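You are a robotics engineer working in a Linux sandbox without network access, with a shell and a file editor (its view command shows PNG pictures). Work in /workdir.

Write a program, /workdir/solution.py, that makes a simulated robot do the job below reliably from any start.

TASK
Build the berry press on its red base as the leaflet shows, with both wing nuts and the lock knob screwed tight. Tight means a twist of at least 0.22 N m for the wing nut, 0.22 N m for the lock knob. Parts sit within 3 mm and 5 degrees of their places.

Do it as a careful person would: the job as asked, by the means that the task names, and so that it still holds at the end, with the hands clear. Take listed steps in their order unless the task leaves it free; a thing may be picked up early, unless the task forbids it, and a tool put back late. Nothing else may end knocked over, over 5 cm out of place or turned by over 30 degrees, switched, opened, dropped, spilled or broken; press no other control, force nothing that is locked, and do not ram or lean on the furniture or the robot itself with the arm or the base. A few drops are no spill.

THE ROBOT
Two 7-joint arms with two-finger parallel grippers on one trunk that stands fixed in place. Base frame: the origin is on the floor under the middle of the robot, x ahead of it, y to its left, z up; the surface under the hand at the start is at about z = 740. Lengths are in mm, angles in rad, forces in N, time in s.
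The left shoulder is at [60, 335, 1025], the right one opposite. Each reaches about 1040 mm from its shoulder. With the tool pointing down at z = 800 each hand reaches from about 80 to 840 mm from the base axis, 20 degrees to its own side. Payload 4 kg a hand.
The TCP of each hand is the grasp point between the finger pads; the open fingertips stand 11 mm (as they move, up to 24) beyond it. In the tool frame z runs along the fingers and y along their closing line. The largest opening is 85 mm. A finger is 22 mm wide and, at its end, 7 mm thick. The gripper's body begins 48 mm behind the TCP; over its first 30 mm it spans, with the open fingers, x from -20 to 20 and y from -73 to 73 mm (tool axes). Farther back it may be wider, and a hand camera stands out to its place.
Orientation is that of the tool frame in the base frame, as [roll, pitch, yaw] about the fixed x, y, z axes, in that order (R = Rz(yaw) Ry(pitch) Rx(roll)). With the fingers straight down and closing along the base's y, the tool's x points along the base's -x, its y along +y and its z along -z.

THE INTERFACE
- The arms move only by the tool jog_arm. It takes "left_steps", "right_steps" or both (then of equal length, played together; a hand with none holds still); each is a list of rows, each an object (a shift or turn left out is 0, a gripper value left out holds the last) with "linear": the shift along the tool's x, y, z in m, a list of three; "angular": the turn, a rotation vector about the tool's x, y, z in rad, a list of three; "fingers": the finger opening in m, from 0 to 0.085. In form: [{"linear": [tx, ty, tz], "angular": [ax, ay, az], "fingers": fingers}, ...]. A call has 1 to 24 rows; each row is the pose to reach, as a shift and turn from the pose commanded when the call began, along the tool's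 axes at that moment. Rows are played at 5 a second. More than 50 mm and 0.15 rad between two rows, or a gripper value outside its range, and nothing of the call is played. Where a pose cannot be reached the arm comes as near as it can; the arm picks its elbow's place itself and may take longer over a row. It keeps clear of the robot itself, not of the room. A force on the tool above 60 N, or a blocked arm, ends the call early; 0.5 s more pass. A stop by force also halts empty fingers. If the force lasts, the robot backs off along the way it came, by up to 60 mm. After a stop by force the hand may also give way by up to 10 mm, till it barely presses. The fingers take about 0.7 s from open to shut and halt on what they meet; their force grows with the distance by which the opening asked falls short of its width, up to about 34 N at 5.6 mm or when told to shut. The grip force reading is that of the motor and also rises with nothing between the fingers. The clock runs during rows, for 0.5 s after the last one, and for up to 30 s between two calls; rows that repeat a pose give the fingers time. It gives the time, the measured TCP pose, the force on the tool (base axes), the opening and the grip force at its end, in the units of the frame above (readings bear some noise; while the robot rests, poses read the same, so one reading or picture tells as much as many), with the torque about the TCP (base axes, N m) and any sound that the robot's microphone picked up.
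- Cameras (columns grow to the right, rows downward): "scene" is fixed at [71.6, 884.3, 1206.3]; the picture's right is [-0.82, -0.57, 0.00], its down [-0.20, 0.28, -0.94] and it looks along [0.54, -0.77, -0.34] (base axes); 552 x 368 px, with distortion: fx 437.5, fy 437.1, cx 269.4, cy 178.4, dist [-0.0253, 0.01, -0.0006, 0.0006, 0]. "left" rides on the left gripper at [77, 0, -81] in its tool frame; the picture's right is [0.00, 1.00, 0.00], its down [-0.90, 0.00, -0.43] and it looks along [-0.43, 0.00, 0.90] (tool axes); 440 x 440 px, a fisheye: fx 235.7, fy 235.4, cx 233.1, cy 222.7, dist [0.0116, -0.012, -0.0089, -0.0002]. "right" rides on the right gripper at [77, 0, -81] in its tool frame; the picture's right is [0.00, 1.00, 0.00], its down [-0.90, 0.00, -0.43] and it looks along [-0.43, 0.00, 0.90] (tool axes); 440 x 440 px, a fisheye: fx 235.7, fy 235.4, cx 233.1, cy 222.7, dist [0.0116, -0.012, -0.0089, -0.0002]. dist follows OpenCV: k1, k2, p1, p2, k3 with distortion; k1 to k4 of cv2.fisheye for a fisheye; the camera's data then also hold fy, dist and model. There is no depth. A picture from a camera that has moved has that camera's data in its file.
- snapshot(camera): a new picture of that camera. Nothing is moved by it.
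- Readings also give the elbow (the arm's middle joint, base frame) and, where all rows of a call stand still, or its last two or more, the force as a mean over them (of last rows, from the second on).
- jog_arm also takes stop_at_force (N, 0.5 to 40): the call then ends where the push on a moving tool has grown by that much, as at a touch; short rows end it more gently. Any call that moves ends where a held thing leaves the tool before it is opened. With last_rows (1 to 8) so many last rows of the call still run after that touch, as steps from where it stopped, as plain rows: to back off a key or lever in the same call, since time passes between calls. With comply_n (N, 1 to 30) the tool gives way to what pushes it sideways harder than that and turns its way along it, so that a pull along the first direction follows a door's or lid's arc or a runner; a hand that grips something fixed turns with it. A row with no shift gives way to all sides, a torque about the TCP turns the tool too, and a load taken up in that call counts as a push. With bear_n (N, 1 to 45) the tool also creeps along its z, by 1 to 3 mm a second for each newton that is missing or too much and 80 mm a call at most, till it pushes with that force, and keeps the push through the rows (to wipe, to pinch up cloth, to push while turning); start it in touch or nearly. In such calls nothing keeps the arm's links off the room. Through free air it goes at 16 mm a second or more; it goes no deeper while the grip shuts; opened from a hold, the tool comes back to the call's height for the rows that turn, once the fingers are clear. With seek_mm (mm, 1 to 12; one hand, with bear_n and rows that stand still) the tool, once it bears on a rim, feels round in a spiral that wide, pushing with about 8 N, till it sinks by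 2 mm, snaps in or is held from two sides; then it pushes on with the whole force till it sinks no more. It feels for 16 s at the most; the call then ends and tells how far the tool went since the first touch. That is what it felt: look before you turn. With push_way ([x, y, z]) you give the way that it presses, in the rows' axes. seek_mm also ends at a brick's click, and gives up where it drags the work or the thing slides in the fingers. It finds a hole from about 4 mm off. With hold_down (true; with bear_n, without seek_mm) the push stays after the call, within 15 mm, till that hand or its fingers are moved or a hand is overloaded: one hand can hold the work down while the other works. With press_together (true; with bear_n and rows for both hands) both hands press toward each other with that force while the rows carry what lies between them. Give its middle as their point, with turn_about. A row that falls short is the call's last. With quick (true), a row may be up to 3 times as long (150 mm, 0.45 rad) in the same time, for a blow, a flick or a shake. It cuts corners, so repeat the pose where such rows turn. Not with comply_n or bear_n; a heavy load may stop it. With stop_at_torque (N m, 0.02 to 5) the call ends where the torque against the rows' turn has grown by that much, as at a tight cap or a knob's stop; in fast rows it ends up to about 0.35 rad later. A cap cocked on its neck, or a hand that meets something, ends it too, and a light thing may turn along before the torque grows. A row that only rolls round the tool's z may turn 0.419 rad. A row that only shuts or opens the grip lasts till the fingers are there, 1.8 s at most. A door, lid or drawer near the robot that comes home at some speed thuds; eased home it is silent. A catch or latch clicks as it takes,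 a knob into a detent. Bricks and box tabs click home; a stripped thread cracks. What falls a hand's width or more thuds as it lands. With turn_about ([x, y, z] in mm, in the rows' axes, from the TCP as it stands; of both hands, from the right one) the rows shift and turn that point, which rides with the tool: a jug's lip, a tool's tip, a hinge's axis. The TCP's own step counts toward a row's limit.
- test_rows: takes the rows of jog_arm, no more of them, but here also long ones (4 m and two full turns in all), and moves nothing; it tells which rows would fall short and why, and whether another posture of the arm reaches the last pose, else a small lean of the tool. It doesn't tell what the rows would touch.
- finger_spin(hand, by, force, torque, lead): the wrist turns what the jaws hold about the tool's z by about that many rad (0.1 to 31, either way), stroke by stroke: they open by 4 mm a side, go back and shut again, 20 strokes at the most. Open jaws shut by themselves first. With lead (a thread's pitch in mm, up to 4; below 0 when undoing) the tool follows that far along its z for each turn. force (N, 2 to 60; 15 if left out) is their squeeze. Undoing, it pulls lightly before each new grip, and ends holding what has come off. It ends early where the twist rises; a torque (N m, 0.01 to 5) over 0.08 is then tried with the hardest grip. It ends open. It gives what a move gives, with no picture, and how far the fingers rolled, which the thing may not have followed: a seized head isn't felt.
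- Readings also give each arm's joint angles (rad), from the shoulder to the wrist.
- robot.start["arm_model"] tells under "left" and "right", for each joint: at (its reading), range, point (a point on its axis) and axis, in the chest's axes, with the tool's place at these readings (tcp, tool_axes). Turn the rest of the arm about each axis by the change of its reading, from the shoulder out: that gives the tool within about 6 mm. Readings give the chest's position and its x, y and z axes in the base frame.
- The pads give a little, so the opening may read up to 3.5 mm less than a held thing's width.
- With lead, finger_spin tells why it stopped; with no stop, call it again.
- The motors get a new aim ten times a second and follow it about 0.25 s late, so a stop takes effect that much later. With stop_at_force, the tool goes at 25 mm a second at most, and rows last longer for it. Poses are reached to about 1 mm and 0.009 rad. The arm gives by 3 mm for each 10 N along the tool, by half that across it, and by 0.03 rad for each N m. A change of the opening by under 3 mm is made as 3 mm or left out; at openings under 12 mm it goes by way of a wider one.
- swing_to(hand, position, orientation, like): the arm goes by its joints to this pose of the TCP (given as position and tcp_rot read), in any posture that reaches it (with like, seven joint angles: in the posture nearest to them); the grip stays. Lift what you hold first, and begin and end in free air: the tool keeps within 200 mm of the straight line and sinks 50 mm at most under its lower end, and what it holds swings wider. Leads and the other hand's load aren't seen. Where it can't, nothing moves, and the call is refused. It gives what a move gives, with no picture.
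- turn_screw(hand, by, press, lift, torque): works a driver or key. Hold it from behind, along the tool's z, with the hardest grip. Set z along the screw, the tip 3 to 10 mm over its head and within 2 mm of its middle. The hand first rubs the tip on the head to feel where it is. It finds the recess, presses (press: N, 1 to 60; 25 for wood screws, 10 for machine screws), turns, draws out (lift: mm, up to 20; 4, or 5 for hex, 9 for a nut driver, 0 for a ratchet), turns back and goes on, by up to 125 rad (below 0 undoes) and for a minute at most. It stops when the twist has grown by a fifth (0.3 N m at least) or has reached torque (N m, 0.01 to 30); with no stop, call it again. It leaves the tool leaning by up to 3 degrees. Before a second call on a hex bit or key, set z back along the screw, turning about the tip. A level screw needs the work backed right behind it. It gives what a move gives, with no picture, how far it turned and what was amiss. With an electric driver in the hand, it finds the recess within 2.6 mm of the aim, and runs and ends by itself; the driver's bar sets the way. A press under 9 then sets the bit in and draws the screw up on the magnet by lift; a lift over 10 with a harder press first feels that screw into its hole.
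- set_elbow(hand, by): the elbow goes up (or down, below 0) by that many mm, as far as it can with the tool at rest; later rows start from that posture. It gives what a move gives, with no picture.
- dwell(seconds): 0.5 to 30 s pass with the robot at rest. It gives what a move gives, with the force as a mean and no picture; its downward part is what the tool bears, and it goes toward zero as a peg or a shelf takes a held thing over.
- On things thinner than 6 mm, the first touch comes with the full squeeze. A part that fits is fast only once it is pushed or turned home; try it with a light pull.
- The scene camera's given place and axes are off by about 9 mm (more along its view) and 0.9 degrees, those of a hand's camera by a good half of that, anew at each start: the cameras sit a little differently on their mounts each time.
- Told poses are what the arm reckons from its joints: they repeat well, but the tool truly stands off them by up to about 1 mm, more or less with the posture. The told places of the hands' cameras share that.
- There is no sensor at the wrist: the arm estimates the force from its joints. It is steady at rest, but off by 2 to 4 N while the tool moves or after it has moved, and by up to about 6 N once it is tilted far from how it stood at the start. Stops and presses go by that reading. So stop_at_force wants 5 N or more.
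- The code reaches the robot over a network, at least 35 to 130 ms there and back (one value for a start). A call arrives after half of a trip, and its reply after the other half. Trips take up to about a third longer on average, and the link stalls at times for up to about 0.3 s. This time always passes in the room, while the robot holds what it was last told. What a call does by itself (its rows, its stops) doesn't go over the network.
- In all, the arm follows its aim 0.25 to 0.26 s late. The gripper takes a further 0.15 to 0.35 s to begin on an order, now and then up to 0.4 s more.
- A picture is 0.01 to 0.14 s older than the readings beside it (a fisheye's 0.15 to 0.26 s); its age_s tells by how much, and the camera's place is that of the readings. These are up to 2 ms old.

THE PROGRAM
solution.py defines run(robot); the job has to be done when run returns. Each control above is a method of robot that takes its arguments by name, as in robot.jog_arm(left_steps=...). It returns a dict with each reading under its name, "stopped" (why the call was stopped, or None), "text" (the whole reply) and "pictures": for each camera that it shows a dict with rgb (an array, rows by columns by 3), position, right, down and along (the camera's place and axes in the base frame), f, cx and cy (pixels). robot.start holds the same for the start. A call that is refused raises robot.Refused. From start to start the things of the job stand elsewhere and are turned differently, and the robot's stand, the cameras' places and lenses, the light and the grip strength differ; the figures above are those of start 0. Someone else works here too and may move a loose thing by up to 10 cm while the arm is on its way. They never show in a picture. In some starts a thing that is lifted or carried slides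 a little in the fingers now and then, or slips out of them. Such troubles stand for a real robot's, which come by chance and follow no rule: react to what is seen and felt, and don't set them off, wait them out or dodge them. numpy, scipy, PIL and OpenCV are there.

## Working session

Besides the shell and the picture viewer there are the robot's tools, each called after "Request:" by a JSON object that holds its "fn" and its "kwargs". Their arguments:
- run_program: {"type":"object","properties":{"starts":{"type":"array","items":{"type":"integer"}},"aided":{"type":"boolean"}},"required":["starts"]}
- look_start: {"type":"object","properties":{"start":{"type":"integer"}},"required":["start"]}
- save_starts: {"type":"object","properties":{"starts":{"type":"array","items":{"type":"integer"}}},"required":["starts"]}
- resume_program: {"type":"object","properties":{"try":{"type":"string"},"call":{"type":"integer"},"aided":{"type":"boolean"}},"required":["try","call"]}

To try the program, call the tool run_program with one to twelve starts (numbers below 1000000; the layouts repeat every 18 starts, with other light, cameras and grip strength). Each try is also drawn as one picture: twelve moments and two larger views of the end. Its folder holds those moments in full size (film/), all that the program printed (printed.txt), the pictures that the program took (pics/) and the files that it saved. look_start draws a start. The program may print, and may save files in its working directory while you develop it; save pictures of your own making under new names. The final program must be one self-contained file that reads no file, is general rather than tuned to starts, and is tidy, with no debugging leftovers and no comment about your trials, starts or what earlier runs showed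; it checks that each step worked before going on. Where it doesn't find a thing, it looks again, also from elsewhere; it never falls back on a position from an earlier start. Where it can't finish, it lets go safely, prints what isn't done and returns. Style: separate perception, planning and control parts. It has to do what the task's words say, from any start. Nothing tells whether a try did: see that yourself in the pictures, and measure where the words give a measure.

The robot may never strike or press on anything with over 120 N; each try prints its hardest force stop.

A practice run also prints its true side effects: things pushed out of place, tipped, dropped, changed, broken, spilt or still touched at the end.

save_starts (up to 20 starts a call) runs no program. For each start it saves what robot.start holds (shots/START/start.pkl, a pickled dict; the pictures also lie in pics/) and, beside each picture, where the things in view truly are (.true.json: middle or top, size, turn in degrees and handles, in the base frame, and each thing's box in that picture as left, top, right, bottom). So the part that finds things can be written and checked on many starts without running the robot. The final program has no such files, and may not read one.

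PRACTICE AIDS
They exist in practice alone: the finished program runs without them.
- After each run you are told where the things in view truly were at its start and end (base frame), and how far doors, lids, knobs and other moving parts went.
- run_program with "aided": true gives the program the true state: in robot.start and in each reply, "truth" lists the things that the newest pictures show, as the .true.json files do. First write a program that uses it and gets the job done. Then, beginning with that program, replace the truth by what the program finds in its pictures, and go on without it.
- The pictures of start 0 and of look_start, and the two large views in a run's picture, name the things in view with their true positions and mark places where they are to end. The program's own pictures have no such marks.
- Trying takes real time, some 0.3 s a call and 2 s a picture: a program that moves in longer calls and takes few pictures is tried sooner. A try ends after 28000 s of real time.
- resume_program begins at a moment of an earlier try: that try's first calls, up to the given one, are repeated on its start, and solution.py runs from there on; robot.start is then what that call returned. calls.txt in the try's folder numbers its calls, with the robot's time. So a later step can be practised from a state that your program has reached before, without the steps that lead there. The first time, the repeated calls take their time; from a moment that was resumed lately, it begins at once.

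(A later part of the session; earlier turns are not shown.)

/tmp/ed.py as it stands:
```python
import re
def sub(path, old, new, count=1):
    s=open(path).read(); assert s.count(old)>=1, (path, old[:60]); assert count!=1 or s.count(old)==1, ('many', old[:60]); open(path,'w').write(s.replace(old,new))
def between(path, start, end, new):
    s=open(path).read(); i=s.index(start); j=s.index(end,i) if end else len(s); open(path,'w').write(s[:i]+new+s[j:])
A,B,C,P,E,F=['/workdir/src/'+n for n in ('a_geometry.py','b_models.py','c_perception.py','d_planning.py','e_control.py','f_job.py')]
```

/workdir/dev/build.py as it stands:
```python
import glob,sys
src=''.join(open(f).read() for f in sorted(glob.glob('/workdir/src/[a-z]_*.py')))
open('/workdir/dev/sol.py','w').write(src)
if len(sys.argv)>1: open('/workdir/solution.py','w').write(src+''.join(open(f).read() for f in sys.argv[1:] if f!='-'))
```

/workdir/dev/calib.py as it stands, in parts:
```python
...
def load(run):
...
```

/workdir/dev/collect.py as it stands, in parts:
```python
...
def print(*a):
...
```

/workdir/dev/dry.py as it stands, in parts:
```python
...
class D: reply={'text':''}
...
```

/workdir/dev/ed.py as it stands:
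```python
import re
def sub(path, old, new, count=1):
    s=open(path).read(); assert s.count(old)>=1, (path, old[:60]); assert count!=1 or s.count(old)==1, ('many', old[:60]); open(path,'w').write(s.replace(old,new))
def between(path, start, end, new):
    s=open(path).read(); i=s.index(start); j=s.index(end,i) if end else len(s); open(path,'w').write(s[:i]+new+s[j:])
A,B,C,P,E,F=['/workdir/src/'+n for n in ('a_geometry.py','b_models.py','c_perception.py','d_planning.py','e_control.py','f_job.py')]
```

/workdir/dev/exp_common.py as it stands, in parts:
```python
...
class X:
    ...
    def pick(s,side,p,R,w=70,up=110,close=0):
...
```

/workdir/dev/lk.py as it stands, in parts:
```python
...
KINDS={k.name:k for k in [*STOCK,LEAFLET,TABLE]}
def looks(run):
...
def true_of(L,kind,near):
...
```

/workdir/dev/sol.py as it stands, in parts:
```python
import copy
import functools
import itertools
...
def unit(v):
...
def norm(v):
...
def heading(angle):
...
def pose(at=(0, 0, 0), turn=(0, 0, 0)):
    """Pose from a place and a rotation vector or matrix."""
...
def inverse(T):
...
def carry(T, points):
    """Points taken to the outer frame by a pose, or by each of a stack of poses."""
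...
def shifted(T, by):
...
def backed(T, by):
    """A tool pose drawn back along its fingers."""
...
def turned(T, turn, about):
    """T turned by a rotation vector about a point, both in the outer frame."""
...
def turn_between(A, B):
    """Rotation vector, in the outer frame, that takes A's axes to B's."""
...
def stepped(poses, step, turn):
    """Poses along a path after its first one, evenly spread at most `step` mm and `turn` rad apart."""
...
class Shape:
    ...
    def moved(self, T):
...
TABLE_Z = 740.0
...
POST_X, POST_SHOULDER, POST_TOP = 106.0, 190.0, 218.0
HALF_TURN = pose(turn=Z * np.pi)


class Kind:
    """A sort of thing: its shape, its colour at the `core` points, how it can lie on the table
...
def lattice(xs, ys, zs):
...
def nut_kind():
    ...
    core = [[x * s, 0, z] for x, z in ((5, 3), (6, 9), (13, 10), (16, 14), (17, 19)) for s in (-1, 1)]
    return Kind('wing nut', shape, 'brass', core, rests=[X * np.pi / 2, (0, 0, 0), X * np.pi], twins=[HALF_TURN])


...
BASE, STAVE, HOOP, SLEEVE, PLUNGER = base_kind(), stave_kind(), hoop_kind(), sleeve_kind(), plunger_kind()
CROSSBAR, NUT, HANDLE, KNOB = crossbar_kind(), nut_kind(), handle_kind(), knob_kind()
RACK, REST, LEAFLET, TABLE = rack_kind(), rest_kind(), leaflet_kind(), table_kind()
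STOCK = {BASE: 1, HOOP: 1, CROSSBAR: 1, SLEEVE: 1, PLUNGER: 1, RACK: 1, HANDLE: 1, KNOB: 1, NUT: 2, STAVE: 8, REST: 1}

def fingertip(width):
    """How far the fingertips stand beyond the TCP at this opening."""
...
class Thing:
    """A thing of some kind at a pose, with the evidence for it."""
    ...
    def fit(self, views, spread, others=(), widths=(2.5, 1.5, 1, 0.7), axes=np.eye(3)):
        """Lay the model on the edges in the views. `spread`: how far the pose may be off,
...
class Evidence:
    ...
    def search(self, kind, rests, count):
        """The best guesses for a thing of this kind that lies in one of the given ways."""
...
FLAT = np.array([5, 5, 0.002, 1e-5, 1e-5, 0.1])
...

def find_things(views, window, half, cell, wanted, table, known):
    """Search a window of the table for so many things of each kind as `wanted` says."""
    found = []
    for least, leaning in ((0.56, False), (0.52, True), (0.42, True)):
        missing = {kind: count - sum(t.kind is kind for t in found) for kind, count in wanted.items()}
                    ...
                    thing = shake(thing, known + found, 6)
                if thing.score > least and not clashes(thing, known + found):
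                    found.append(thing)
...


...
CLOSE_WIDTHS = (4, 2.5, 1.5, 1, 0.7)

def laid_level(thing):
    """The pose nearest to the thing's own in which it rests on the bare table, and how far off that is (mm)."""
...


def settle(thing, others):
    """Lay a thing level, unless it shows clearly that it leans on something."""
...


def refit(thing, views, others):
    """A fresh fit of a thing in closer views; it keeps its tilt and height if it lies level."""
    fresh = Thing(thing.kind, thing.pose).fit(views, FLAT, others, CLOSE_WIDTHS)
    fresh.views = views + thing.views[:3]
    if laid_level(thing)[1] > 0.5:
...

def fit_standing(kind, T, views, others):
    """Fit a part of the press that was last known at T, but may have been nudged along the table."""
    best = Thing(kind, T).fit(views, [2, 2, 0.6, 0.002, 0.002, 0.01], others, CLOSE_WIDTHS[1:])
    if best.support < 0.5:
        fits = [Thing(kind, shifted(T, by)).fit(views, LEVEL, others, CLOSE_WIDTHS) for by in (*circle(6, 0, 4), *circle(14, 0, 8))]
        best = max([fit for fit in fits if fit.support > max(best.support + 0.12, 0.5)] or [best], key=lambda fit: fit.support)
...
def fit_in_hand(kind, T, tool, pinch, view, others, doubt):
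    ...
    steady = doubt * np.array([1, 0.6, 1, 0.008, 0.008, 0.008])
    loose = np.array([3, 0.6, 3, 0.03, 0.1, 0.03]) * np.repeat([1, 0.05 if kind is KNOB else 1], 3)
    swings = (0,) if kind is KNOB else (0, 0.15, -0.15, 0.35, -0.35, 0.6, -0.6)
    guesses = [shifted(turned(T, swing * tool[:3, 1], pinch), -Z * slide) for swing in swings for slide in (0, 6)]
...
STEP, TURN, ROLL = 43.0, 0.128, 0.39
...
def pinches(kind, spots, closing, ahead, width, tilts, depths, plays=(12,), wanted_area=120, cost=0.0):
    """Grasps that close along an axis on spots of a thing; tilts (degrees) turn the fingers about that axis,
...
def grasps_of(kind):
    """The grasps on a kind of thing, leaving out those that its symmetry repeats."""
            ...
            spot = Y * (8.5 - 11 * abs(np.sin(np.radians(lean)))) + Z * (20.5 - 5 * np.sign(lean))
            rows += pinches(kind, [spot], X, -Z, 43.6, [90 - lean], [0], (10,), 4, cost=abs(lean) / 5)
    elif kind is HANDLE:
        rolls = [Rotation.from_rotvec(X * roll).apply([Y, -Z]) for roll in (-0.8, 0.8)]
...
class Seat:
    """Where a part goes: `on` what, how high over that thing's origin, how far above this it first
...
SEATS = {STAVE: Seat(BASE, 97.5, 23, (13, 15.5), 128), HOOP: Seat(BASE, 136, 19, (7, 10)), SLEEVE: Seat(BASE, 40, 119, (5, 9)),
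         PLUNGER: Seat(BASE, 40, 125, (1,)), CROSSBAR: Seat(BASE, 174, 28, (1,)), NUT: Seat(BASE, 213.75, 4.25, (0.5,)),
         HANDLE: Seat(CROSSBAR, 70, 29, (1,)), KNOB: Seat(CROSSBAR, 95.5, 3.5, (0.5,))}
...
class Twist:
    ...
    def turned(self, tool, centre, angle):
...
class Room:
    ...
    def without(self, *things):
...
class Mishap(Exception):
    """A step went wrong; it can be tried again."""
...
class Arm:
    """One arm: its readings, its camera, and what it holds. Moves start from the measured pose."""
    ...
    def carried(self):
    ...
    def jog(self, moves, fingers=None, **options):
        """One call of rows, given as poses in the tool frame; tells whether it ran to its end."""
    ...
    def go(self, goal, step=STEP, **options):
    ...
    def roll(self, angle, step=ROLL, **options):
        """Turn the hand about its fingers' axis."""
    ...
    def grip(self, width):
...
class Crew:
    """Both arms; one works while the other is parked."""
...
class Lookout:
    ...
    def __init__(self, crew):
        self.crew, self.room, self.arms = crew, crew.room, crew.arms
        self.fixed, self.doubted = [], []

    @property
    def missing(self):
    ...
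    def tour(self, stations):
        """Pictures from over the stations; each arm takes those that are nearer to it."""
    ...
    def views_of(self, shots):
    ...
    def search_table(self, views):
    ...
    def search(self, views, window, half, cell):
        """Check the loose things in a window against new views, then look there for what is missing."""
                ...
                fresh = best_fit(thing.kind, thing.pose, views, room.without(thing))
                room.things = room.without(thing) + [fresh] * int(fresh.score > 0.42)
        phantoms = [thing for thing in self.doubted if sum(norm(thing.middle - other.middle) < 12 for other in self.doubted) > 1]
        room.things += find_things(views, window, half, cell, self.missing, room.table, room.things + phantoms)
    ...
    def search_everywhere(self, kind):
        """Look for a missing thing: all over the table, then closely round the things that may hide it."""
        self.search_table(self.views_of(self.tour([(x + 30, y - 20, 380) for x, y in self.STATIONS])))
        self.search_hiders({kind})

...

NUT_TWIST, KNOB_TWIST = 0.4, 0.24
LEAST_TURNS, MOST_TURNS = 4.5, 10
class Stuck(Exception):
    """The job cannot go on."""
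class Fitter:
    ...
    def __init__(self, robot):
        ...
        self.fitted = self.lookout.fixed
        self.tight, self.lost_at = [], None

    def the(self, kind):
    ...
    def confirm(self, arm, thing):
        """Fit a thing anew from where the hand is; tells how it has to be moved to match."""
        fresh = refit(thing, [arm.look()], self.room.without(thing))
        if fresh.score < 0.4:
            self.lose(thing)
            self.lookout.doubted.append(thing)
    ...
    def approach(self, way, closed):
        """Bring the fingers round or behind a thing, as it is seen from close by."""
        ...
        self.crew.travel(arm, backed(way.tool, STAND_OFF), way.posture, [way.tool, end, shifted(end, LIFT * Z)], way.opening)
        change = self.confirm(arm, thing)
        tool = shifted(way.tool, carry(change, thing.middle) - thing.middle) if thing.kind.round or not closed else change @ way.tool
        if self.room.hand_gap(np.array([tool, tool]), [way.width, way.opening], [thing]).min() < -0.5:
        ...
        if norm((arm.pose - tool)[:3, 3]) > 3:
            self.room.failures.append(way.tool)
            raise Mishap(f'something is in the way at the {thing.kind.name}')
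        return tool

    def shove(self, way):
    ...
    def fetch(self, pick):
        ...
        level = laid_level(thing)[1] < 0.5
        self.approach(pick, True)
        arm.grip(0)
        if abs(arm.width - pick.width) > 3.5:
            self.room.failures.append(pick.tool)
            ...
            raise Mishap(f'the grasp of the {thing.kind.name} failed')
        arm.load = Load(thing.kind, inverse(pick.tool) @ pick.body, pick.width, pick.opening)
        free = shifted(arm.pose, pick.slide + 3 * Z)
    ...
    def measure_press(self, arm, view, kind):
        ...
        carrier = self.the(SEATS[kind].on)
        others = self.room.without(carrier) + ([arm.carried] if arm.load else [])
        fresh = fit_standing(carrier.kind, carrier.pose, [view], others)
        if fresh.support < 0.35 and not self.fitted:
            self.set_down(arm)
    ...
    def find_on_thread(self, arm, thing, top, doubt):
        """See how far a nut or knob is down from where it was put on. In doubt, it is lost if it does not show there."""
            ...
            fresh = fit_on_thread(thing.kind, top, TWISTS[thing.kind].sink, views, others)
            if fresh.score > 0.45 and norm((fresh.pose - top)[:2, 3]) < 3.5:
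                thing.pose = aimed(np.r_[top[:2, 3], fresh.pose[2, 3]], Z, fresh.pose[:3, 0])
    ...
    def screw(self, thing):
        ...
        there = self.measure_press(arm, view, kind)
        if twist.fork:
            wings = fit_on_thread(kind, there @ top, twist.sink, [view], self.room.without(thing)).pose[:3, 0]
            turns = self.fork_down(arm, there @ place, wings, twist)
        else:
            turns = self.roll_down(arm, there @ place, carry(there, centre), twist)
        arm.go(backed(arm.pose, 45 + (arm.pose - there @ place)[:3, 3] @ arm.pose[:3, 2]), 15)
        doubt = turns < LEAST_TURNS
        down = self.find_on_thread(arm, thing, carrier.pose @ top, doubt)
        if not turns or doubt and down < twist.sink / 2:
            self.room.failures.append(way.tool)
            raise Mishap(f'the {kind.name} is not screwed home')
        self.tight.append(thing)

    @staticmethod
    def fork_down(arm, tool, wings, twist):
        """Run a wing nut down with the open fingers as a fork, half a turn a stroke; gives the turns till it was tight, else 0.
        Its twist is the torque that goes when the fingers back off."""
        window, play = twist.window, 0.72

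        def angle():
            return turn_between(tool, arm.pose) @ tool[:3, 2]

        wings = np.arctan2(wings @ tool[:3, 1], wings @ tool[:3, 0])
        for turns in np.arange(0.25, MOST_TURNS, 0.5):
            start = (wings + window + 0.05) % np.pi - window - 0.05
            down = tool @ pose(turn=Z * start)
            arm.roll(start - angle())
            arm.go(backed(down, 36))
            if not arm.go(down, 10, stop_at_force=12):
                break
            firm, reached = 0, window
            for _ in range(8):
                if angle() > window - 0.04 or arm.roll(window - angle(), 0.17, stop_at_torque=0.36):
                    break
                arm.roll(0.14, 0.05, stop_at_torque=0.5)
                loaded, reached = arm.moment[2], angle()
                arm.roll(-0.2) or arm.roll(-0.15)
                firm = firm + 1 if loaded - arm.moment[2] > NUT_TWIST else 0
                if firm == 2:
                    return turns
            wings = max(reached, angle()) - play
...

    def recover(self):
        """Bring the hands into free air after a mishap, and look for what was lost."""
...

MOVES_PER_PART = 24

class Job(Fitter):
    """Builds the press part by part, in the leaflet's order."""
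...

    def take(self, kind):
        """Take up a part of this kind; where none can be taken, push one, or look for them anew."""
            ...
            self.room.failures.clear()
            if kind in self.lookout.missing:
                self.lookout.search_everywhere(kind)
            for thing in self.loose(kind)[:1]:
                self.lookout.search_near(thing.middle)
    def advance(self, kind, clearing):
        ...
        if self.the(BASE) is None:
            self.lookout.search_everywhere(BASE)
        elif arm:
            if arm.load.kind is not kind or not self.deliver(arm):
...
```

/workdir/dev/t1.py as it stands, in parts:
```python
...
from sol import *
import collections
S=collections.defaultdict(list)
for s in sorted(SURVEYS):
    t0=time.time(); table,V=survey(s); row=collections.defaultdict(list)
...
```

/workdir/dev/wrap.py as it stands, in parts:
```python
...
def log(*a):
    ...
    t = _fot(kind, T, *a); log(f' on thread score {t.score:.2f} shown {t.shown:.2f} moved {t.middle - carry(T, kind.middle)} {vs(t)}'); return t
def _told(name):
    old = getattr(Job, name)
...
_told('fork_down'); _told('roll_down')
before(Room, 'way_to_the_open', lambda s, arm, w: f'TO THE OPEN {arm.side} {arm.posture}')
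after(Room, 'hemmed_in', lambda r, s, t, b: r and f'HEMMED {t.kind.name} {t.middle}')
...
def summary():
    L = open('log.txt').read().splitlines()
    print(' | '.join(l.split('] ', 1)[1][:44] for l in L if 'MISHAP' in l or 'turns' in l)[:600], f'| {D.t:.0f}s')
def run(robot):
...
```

View /workdir/runs/013_start6/film.png

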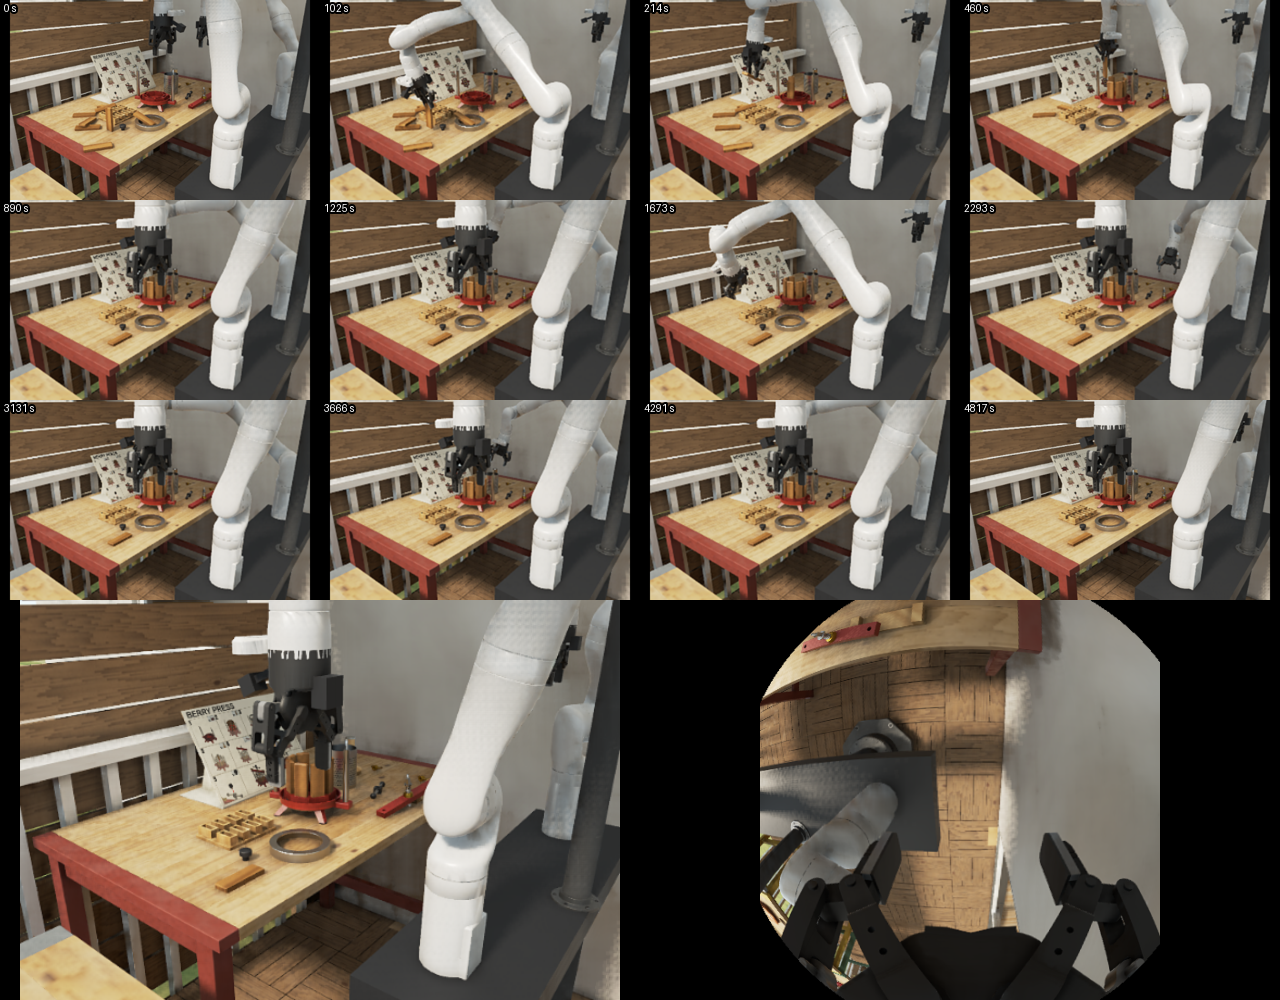

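```bash
cd /workdir; for s in 13 0 5 1 6 4; do stat -c '%y' runs/013_start$s/state_4[67].pkl runs/013_start$s/log.txt | cut -c12-19 | tr '\n' ' '; tail -1 runs/013_start$s/log.txt; done; cd dev; python3 - <<'E'
from ed import *
sub(B,"""    return Kind('wing nut', shape, 'brass', core, rests=[X * np.pi / 2, (0, 0, 0), X * np.pi], twins=[HALF_TURN])""",
"""    on_side = [(pose(turn=X * np.pi / 2) @ pose(turn=Z * roll))[:3, :3] for roll in (0, NUT_ROLL, -NUT_ROLL)]
    return Kind('wing nut', shape, 'brass', core, rests=[*on_side, (0, 0, 0), X * np.pi], twins=[HALF_TURN])""")
sub(B,"HALF_TURN = pose(turn=Z * np.pi)\n","""BAR_HEIGHT = POST_SHOULDER - 16
NUT_ROLL = 0.36  # how far a nut on its side rolls till a wing meets the table
HALF_TURN = pose(turn=Z * np.pi)
""")
sub(B,"STOCK = {","FRAME = Kind('frame', BASE.shape + CROSSBAR.shape.moved(pose(Z * BAR_HEIGHT)), 'red', BASE.core)\nSTOCK = {")
sub(P,"CROSSBAR: Seat(BASE, 174, 28, (1,))","CROSSBAR: Seat(BASE, BAR_HEIGHT, 28, (1,))")
sub(P,"""            rows += pinches(kind, [spot], X, -Z, 43.6, [90 - lean], [0], (10,), 4, cost=abs(lean) / 5)
""","""            level = pinches(kind, [spot], X, -Z, 43.6, [90 - lean], [0], (10,), 4, cost=abs(lean) / 5)
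            rows += level + [(pose(turn=Z * roll) @ G, 42, 54, cost + 1) for G, _, _, cost in level for roll in (NUT_ROLL, -NUT_ROLL)]
""")
between(C,"def laid_level(thing):","def settle(thing","""def level_poses(thing):
    \"\"\"The poses in which a thing can rest on the bare table where it is, and how far off each is (mm).\"\"\"
    kind = thing.kind
    for rest, twin in itertools.product(kind.rests, kind.twins):
        up = thing.pose[:3, :3] @ (rest @ twin)[2, :3]
        T = turned(thing.pose, unit(np.cross(up, Z)) * np.arccos(np.clip(up[2], -1, 1)), thing.middle)
        T = shifted(T, Z * (TABLE_Z - carry(T, kind.corners)[:, 2].min()))
        if abs(T[2, :3] @ (rest @ twin)[2, :3]) > 0.99:
            yield T, norm(carry(T, kind.corners) - carry(thing.pose, kind.corners)).max()


def laid_level(thing):
    return min(level_poses(thing), key=lambda pair: pair[1])


""")
sub(C,"""    \"\"\"A fresh fit of a thing in closer views; it keeps its tilt and height if it lies level.\"\"\"
    fresh = Thing(thing.kind, thing.pose).fit(views, FLAT, others, CLOSE_WIDTHS)
""","""    \"\"\"A fresh fit of a thing in closer views; it keeps its tilt and height if it lies level, unless it has clearly rolled.\"\"\"
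    fresh = Thing(thing.kind, thing.pose).fit(views, FLAT, others, CLOSE_WIDTHS)
    rolled = [Thing(NUT, T).fit(views, FLAT, others, CLOSE_WIDTHS) for T, off in level_poses(thing) if thing.kind is NUT and 3 < off < 20]
    fresh = max([fit for fit in rolled if fit.support > fresh.support + 0.03] or [fresh], key=lambda fit: fit.support)
""")
sub(C,"    if best.support < 0.5:\n        fits = [Thing(kind, shifted(T, by))","    if best.support < 0.5 and best.shown > 0.12:\n        fits = [Thing(kind, shifted(T, by))")
sub(C,"""    loose = np.array([3, 0.6, 3, 0.03, 0.1, 0.03]) * np.repeat([1, 0.05 if kind is KNOB else 1], 3)
""","""    loose = np.array([3, 0.6, 3, 0.03, 0.1, 0.03]) * np.repeat([1, {KNOB: 0.05, NUT: 3}.get(kind, 1)], 3)
""")
sub(C,"""def find_things(views""","""def least_score(kind):
    \"\"\"The score from which a fit is believed; wood grain and wooden holders are easily taken for staves.\"\"\"
    return 0.42 if kind is STAVE else 0.3


def find_things(views""")
sub(C,"(0.42, True)):","(0, True)):")
sub(C,"if thing.score > least and not","if thing.score > max(least, least_score(thing.kind)) and not")
sub(E,"[fresh] * int(fresh.score > 0.42)","[fresh] * int(fresh.score > least_score(thing.kind))")
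sub(E,"for other in self.doubted) > 1]","for other in self.doubted) > 2]")
sub(E,"        self.fixed, self.doubted = [], []\n","        self.fixed, self.doubted, self.rounds = [], [], 0\n")
sub(E,"""        self.search_table(self.views_of(self.tour([(x + 30, y - 20, 380) for x, y in self.STATIONS])))
""","""        self.rounds += 1
        shift = 45 * heading(2.4 * self.rounds) + 380 * Z
        self.search_table(self.views_of(self.tour([shift + [x, y, 0] for x, y in self.STATIONS])))
""")
sub(F,"        if fresh.score < 0.4:\n","        if fresh.score < 0.28:\n")
sub(F,"""        change = self.confirm(arm, thing)
        tool = shifted(way.tool,""","""        self.room.failures.append(way.tool)
        change = self.confirm(arm, thing)
        self.room.failures.pop()
        tool = shifted(way.tool,""")
sub(F,"""        self.approach(pick, True)
        arm.grip(0)
""","""        tool, sink = self.approach(pick, True), Z * 0
        if thing.kind is NUT and abs(thing.pose[2, 0]) > 0.2:  # one of its wings lies on the table
            sink = Z * (TABLE_Z - 0.7 - carry(tool, lattice([-11, 11], [0], [fingertip(pick.width)]))[:, 2].min())
            arm.go(shifted(tool, sink))
        arm.grip(0)
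""")
sub(F,"inverse(pick.tool) @ pick.body, pick.width","inverse(shifted(pick.tool, sink)) @ pick.body, pick.width")
sub(F,"""        others = self.room.without(carrier) + ([arm.carried] if arm.load else [])
        fresh = fit_standing(carrier.kind, carrier.pose, [view], others)
""","""        others = self.room.without(carrier, kind is NUT and self.the(CROSSBAR)) + ([arm.carried] if arm.load else [])
        fresh = fit_standing(FRAME if kind is NUT else carrier.kind, carrier.pose, [view], others)
""")
sub(F,"[:2, 3]) < 3.5:","[:2, 3]) < 6:")
E
python3 build.py; cat > v5.py <<'E'
from lk import *
for run,calls in (('013_start0',(603,614,624,686,701,815,857)),('013_start5',(575,590,722)),('013_start13',(617,637,785,801))):
  for L in looks(run):
    if L['call'] in calls:
        v=L['view']; b=[t for t in L['things'] if t.kind is BASE][0]; tr=true_of(L,BASE,b.middle)
        if not tr: continue
        T=shifted(b.pose,(tr['centre']-b.middle)*[1,1,0]); out=[]
        ld=[Thing(KINDS[L['load'][0]],L['tool']@L['load'][1])] if L['load'] else []
        for K in (BASE,FRAME):
          for d in ([2,-2,0],[-2,2,0]):
            ch=shifted(T,d)@inverse(b.pose)
            oth=[Thing(t.kind,ch@t.pose) if norm((t.middle-b.middle)[:2])<130 else t for t in L['things'] if t is not b and (K is BASE or t.kind is not CROSSBAR)]+ld
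            f=fit_standing(K,shifted(T,d),[v],oth); out.append(f'{f.support:.2f} {f.shown:.2f} {(f.pose-T)[:3,3].round(1)}')
        print(run[9:],L['call'],' | '.join(out))
for L in looks('013_start0'):
    if L['call'] in (588,644,649,917,922,894):
        t=min([x for x in L['things'] if x.kind is NUT],key=lambda x:norm(x.middle-L['tool'][:3,3])); f=refit(t,[L['view']],[x for x in L['things'] if x is not t])
        print(L['call'],round(f.support,2),f.pose[2,:3],f.middle-true_of(L,NUT,t.middle)['centre'])
E
python3 v5.py
```

```text
04:10:26 04:49:30 [1090 1799s] END cpu 81
04:10:21 04:54:10 [1117 1868s] END cpu 152
04:10:24 05:01:40 [1722 2985s] END cpu 222
04:10:09 05:04:57 [1903 3495s] END cpu 376
04:10:18 05:28:34 [2416 4816s] END cpu 949
04:09:59 05:32:19 [2594 5075s] END cpu 1034
0 603 0.54 0.03 [ 1.1 -0.3  0.1] | 0.54 0.03 [ 0.  -0.1  0. ] | 0.62 0.12 [ 0.4 -0.9  0.8] | 0.54 0.12 [ 1.6 -0.4 -0.9]
0 614 0.57 0.03 [-0.4 -1.3 -0.1] | 0.51 0.03 [-1.9 -0.5  0.1] | 0.61 0.09 [ 0.2 -0.9  0.5] | 0.61 0.09 [-0.1 -0.8  0.6]
0 624 0.51 0.03 [-0.3 -0.7 -0.4] | 0.57 0.03 [-2.   0.7 -0.2] | 0.53 0.10 [0.9 0.9 0.7] | 0.53 0.10 [0.6 0.9 0.7]
0 686 0.67 0.17 [ 0.2  0.4 -0.1] | 0.67 0.18 [0.2 0.2 0. ] | 0.66 0.57 [ 0.4  0.3 -1. ] | 0.67 0.56 [ 0.4  0.1 -1. ]
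0 701 0.71 0.21 [ 0.6  0.5 -0.5] | 0.69 0.24 [ 0.7  0.6 -0.5] | 0.68 0.55 [ 0.7  0.4 -0.9] | 0.68 0.57 [ 0.7  0.4 -0.8]
0 815 0.72 0.28 [ 1.7  0.3 -0.5] | 0.68 0.30 [ 1.6  0.3 -0.6] | 0.74 0.65 [ 1.6  0.1 -0.9] | 0.72 0.66 [ 1.6  0.2 -0.9]
0 857 0.52 0.09 [0.9 3.7 0.3] | 0.53 0.12 [1.  3.9 0.1] | 0.66 0.45 [ 1.4  2.3 -0. ] | 0.66 0.45 [1.6 2.6 0.1]
5 575 0.65 0.03 [ 0.6 -1.4 -0. ] | 0.62 0.03 [ 0.8 -0.3 -0. ] | 0.64 0.18 [ 0.4 -2.  -0.4] | 0.64 0.18 [ 0.4 -1.9 -0.4]
5 590 0.54 0.17 [ 0.5 -0.9  0.1] | 0.51 0.19 [ 0.4 -0.9 -0.2] | 0.58 0.18 [ 0.8 -1.2  0.5] | 0.55 0.22 [ 0.6 -1.1  0.5]
5 722 0.54 0.21 [-0.2 -0.4  0.1] | 0.56 0.22 [-0.2 -0.3  0. ] | 0.57 0.61 [-0.3 -0.7  0.6] | 0.58 0.62 [-0.2 -0.6  0.5]
13 617 0.65 0.03 [ 0.3 -1.3 -0.1] | 0.64 0.03 [-0.9 -1.   0.3] | 0.62 0.16 [ 1.4 -0.9 -0.1] | 0.62 0.16 [ 1.2 -0.8 -0.1]
13 637 0.67 0.20 [ 1.6  0.4 -0. ] | 0.59 0.28 [ 1.8  0.5 -0. ] | 0.66 0.60 [1.7 0.5 0.2] | 0.64 0.66 [1.8 0.5 0.3]
13 785 0.58 0.03 [ 1.6 -1.7 -0. ] | 0.57 0.03 [ 0.1 -0.5  0.1] | 0.64 0.18 [ 0.7 -1.3 -0.1] | 0.64 0.18 [ 0.5 -1.2 -0.1]
13 801 0.72 0.18 [ 0.4 -0.1 -0.2] | 0.70 0.18 [ 0.4 -0.1 -0.1] | 0.67 0.55 [0.3 0.2 0.5] | 0.67 0.53 [0.3 0.2 0.6]
588 0.64 [ 0.  1. -0.] [0.42 0.04 0.2 ]
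644 0.71 [ 0.35 -0.94 -0.  ] [ 0.65 -1.08  0.27]
649 0.8 [ 0.35 -0.94 -0.  ] [0.43 0.38 0.27]
894 0.6 [ 0.  1. -0.] [0.3  0.57 0.2 ]
917 0.61 [-0.35 -0.94 -0.  ] [ 0.05 -0.    0.27]
922 0.71 [-0.35 -0.94  0.  ] [-1.04  1.08  0.27]
```

```bash
cd /workdir/dev; python3 - <<'E'
from ed import *
between(F,"        if twist.fork:\n            wings =","    def recover(self):",'''        if twist.fork:
            wings = fit_on_thread(kind, there @ top, twist.sink, [view], self.room.without(thing)).pose[:3, 0]
            strokes = self.fork_strokes(arm, there @ place, wings, twist)
        else:
            strokes = self.grip_strokes(arm, there @ place, carry(there, centre), twist)
        tight = False
        for turns, tight in strokes:
            self.turns[thing] += turns
            if tight:
                break
        arm.go(backed(arm.pose, 45 + (arm.pose - there @ place)[:3, 3] @ arm.pose[:3, 2]), 15)
        doubt = not tight or self.turns[thing] < LEAST_TURNS
        down = self.find_on_thread(arm, thing, carrier.pose @ top, doubt)
        if not tight or doubt and down < twist.sink / 2:
            self.room.failures.append(way.tool)
            raise Mishap(f'the {kind.name} is not screwed home')
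        self.tight.append(thing)

    def fork_strokes(self, arm, tool, wings, twist):
        """Run a wing nut down with the open fingers as a fork; yields each stroke's turns, and whether the nut is tight."""
        window, play = twist.window, 0.72

        def angle():
            return turn_between(tool, arm.pose) @ tool[:3, 2]

        wings = np.arctan2(wings @ tool[:3, 1], wings @ tool[:3, 0])
        for _ in range(2 * MOST_TURNS):
            start = (wings + window + 0.05) % np.pi - window - 0.05
            down = tool @ pose(turn=Z * start)
            arm.roll(start - angle())
            arm.go(backed(down, 36), fingers=twist.opening)
            if not arm.go(down, 10, stop_at_force=12):
                return
            for _ in range(4):
                if angle() > window - 0.04 or arm.roll(window - angle(), 0.17, stop_at_torque=0.36):
                    break
                arm.go(tool @ pose(turn=Z * (angle() - 0.45)), fingers=twist.opening)
                if self.wrench(arm, twist.opening):
                    yield (angle() - start) / (2 * np.pi), True
                arm.go(tool @ pose(turn=Z * angle()), fingers=twist.opening)
            wings = angle() - play
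            arm.go(tool @ pose(turn=Z * (angle() - 0.3)))
            arm.go(backed(arm.pose, 36))
            yield max(wings - start, 0) / (2 * np.pi), False

    @staticmethod
    def wrench(arm, opening):
        """Pinch a wing nut's hub and turn against its wings in small steps; tells whether it is tight.
        Its twist is the torque that goes when the fingers open."""
        arm.grip(0)
        moment, width = arm.moment[2], arm.width
        for _ in range(12):
            arm.jog([pose(turn=Z * 0.07)] * 2)
            if arm.moment[2] - moment > 1.7 * NUT_TWIST or arm.width > width + 2.5:
                break
        loaded = arm.moment[2]
        arm.grip(opening + 9)
        return loaded - arm.moment[2] > NUT_TWIST

    @staticmethod
    def grip_strokes(arm, tool, centre, twist):
        """Turn the knob down till the pads slip on it; yields each stroke's turns, and whether the knob is tight.
        Its twist is the torque that goes when the fingers open."""
        stroke = [twist.turned(tool, centre, angle) for angle in np.linspace(-twist.window, twist.window, 16)]
        felt, at = [], arm.go(tool, 10, stop_at_force=12) and arm.play(stroke[7::-1])
        for _ in np.arange(0, MOST_TURNS, twist.window / np.pi) if at else ():
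            arm.grip(0)
            gripped = abs(arm.width - grasps_of(KNOB).widths[0]) < 3.5 and arm.play(stroke[1:], stop_at_torque=1.2)
            loaded = arm.moment[2]
            arm.grip(twist.opening)
            felt = felt[-2:] + [loaded - arm.moment[2]]
            yield gripped * twist.window / np.pi, len(felt) == 3 and min(felt) > 0.6 * KNOB_TWIST and np.mean(felt) > KNOB_TWIST
            if not (gripped and arm.play(stepped([arm.pose, *stroke[-2::-1]], STEP, TURN))):
                return

''')
sub(F,"NUT_TWIST, KNOB_TWIST = 0.4, 0.24","NUT_TWIST, KNOB_TWIST = 0.35, 0.24")
sub(F,"self.tight, self.lost_at = [], None","self.tight, self.turns, self.lost_at = [], collections.Counter(), None")
sub(A,"import copy\n","import collections\nimport copy\n")
sub(F,"""            if kind in self.lookout.missing:
                self.lookout.search_everywhere(kind)
""","""            if kind in self.lookout.missing:
                self.search(kind)
""")
sub(F,"""            self.lookout.search_everywhere(BASE)
""","""            self.search(BASE)
""")
sub(F,"""    def take(self, kind):""","""    def search(self, kind):
        for _ in range(SEARCH_ROUNDS):
            wanted = self.lookout.missing[kind]
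            self.lookout.search_everywhere(kind)
            if self.lookout.missing.get(kind, 0) < wanted or self.loose(kind):
                return
        raise Stuck(f'a {kind.name} is nowhere to be seen')

    def take(self, kind):""")
sub(F,"MOVES_PER_PART = 24","MOVES_PER_PART, SEARCH_ROUNDS = 24, 3")
W='/workdir/dev/wrap.py'
between(W,"def _told(name):","before(Room, 'way_to_the_open'","""_wr = Job.wrench
def _wrench(arm, o):
    n = D.n; r = _wr(arm, o); log(f' WRENCH {r} calls {D.n - n} {vs([t for t in D.job.fitted if t.kind is NUT][-1])}'); return r
Job.wrench = staticmethod(_wrench)
before(Job, 'find_on_thread', lambda s, arm, t, top, doubt: f' turns {s.turns[t]:.1f}' + ' DOUBT' * int(doubt))
def _cap(s, *a, **k):
    if D.t > 3600: raise Stuck('dev time cap')
before(Job, 'advance', _cap)
""")
sub(W,"""l.split('] ', 1)[1][:44] for l in L if 'MISHAP' in l or 'turns' in l)[:600]""","""(l.split('] ', 1)[1].replace('MISHAP ', '').replace('the ', '').strip()[:34] if 'left the tool' not in l else 'SLIP') for l in L if 'MISHAP' in l or ' turns' in l or 'DROP' in l)[:500]""")
E
cat > x3.py <<'E'


# dev: drop things on purpose (starts >= 2000) to test the recovery
import random as _random
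_rnd = _random.Random(START); _play = Arm.play; _follow = Crew.follow
class _S: armed = False; count = {}
def _new_follow(s, arm, *a, **k):
    kind = arm.load and arm.load.kind
    _S.armed = bool(2000 <= START < 3000 and kind and not _S.count.get(kind) and _rnd.random() < (0.08 if kind is STAVE else 0.55))
    try: return _follow(s, arm, *a, **k)
    finally: _S.armed = False
def _new_play(s, path, fingers=None, **o):
    if not _S.armed or len(path) < 8: return _play(s, path, fingers, **o)
    _S.armed = False; _S.count[s.load.kind] = 1
    base = D.job.the(BASE).pose[:3, 3]
    ok = [k for k in range(2, min(len(path) - 3, 11)) if norm((carry(path[k + 2] @ s.load.held, s.load.kind.middle) - base)[:2]) > 110 + s.load.kind.radius]
    if not ok: return _play(s, path, fingers, **o)
    k = _rnd.choice(ok); _play(s, path[:k]); log(f'DROP {s.load.kind.name} at {s.carried.middle}')
    _play(s, path[k:k + 1], s.load.opening + 6); s.rest(0.5); s.grip(0); s.stopped = 'dropped'
    return False
Crew.follow, Arm.play = _new_follow, _new_play
E
cd ..; python3 dev/build.py dev/wrap.py dev/x3.py; sed -n 1,200p dev/dry.py | grep -n "fork_down\|roll_down\|screw" ; cat dev/all.sh
```

```text
68:Job.fork_down=once(Job.fork_down); Job.roll_down=once(Job.roll_down)
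#!/bin/bash
# run a per-layout script on all surveys in two processes
export OMP_NUM_THREADS=1 OPENBLAS_NUM_THREADS=1; cd /workdir/dev; python3 build.py
python3 $1 0 1 2 3 5 6 7 8 > /tmp/a 2>&1 & python3 $1 9 10 11 12 14 15 16 17 >/tmp/b 2>&1; wait; cat /tmp/a /tmp/b
```

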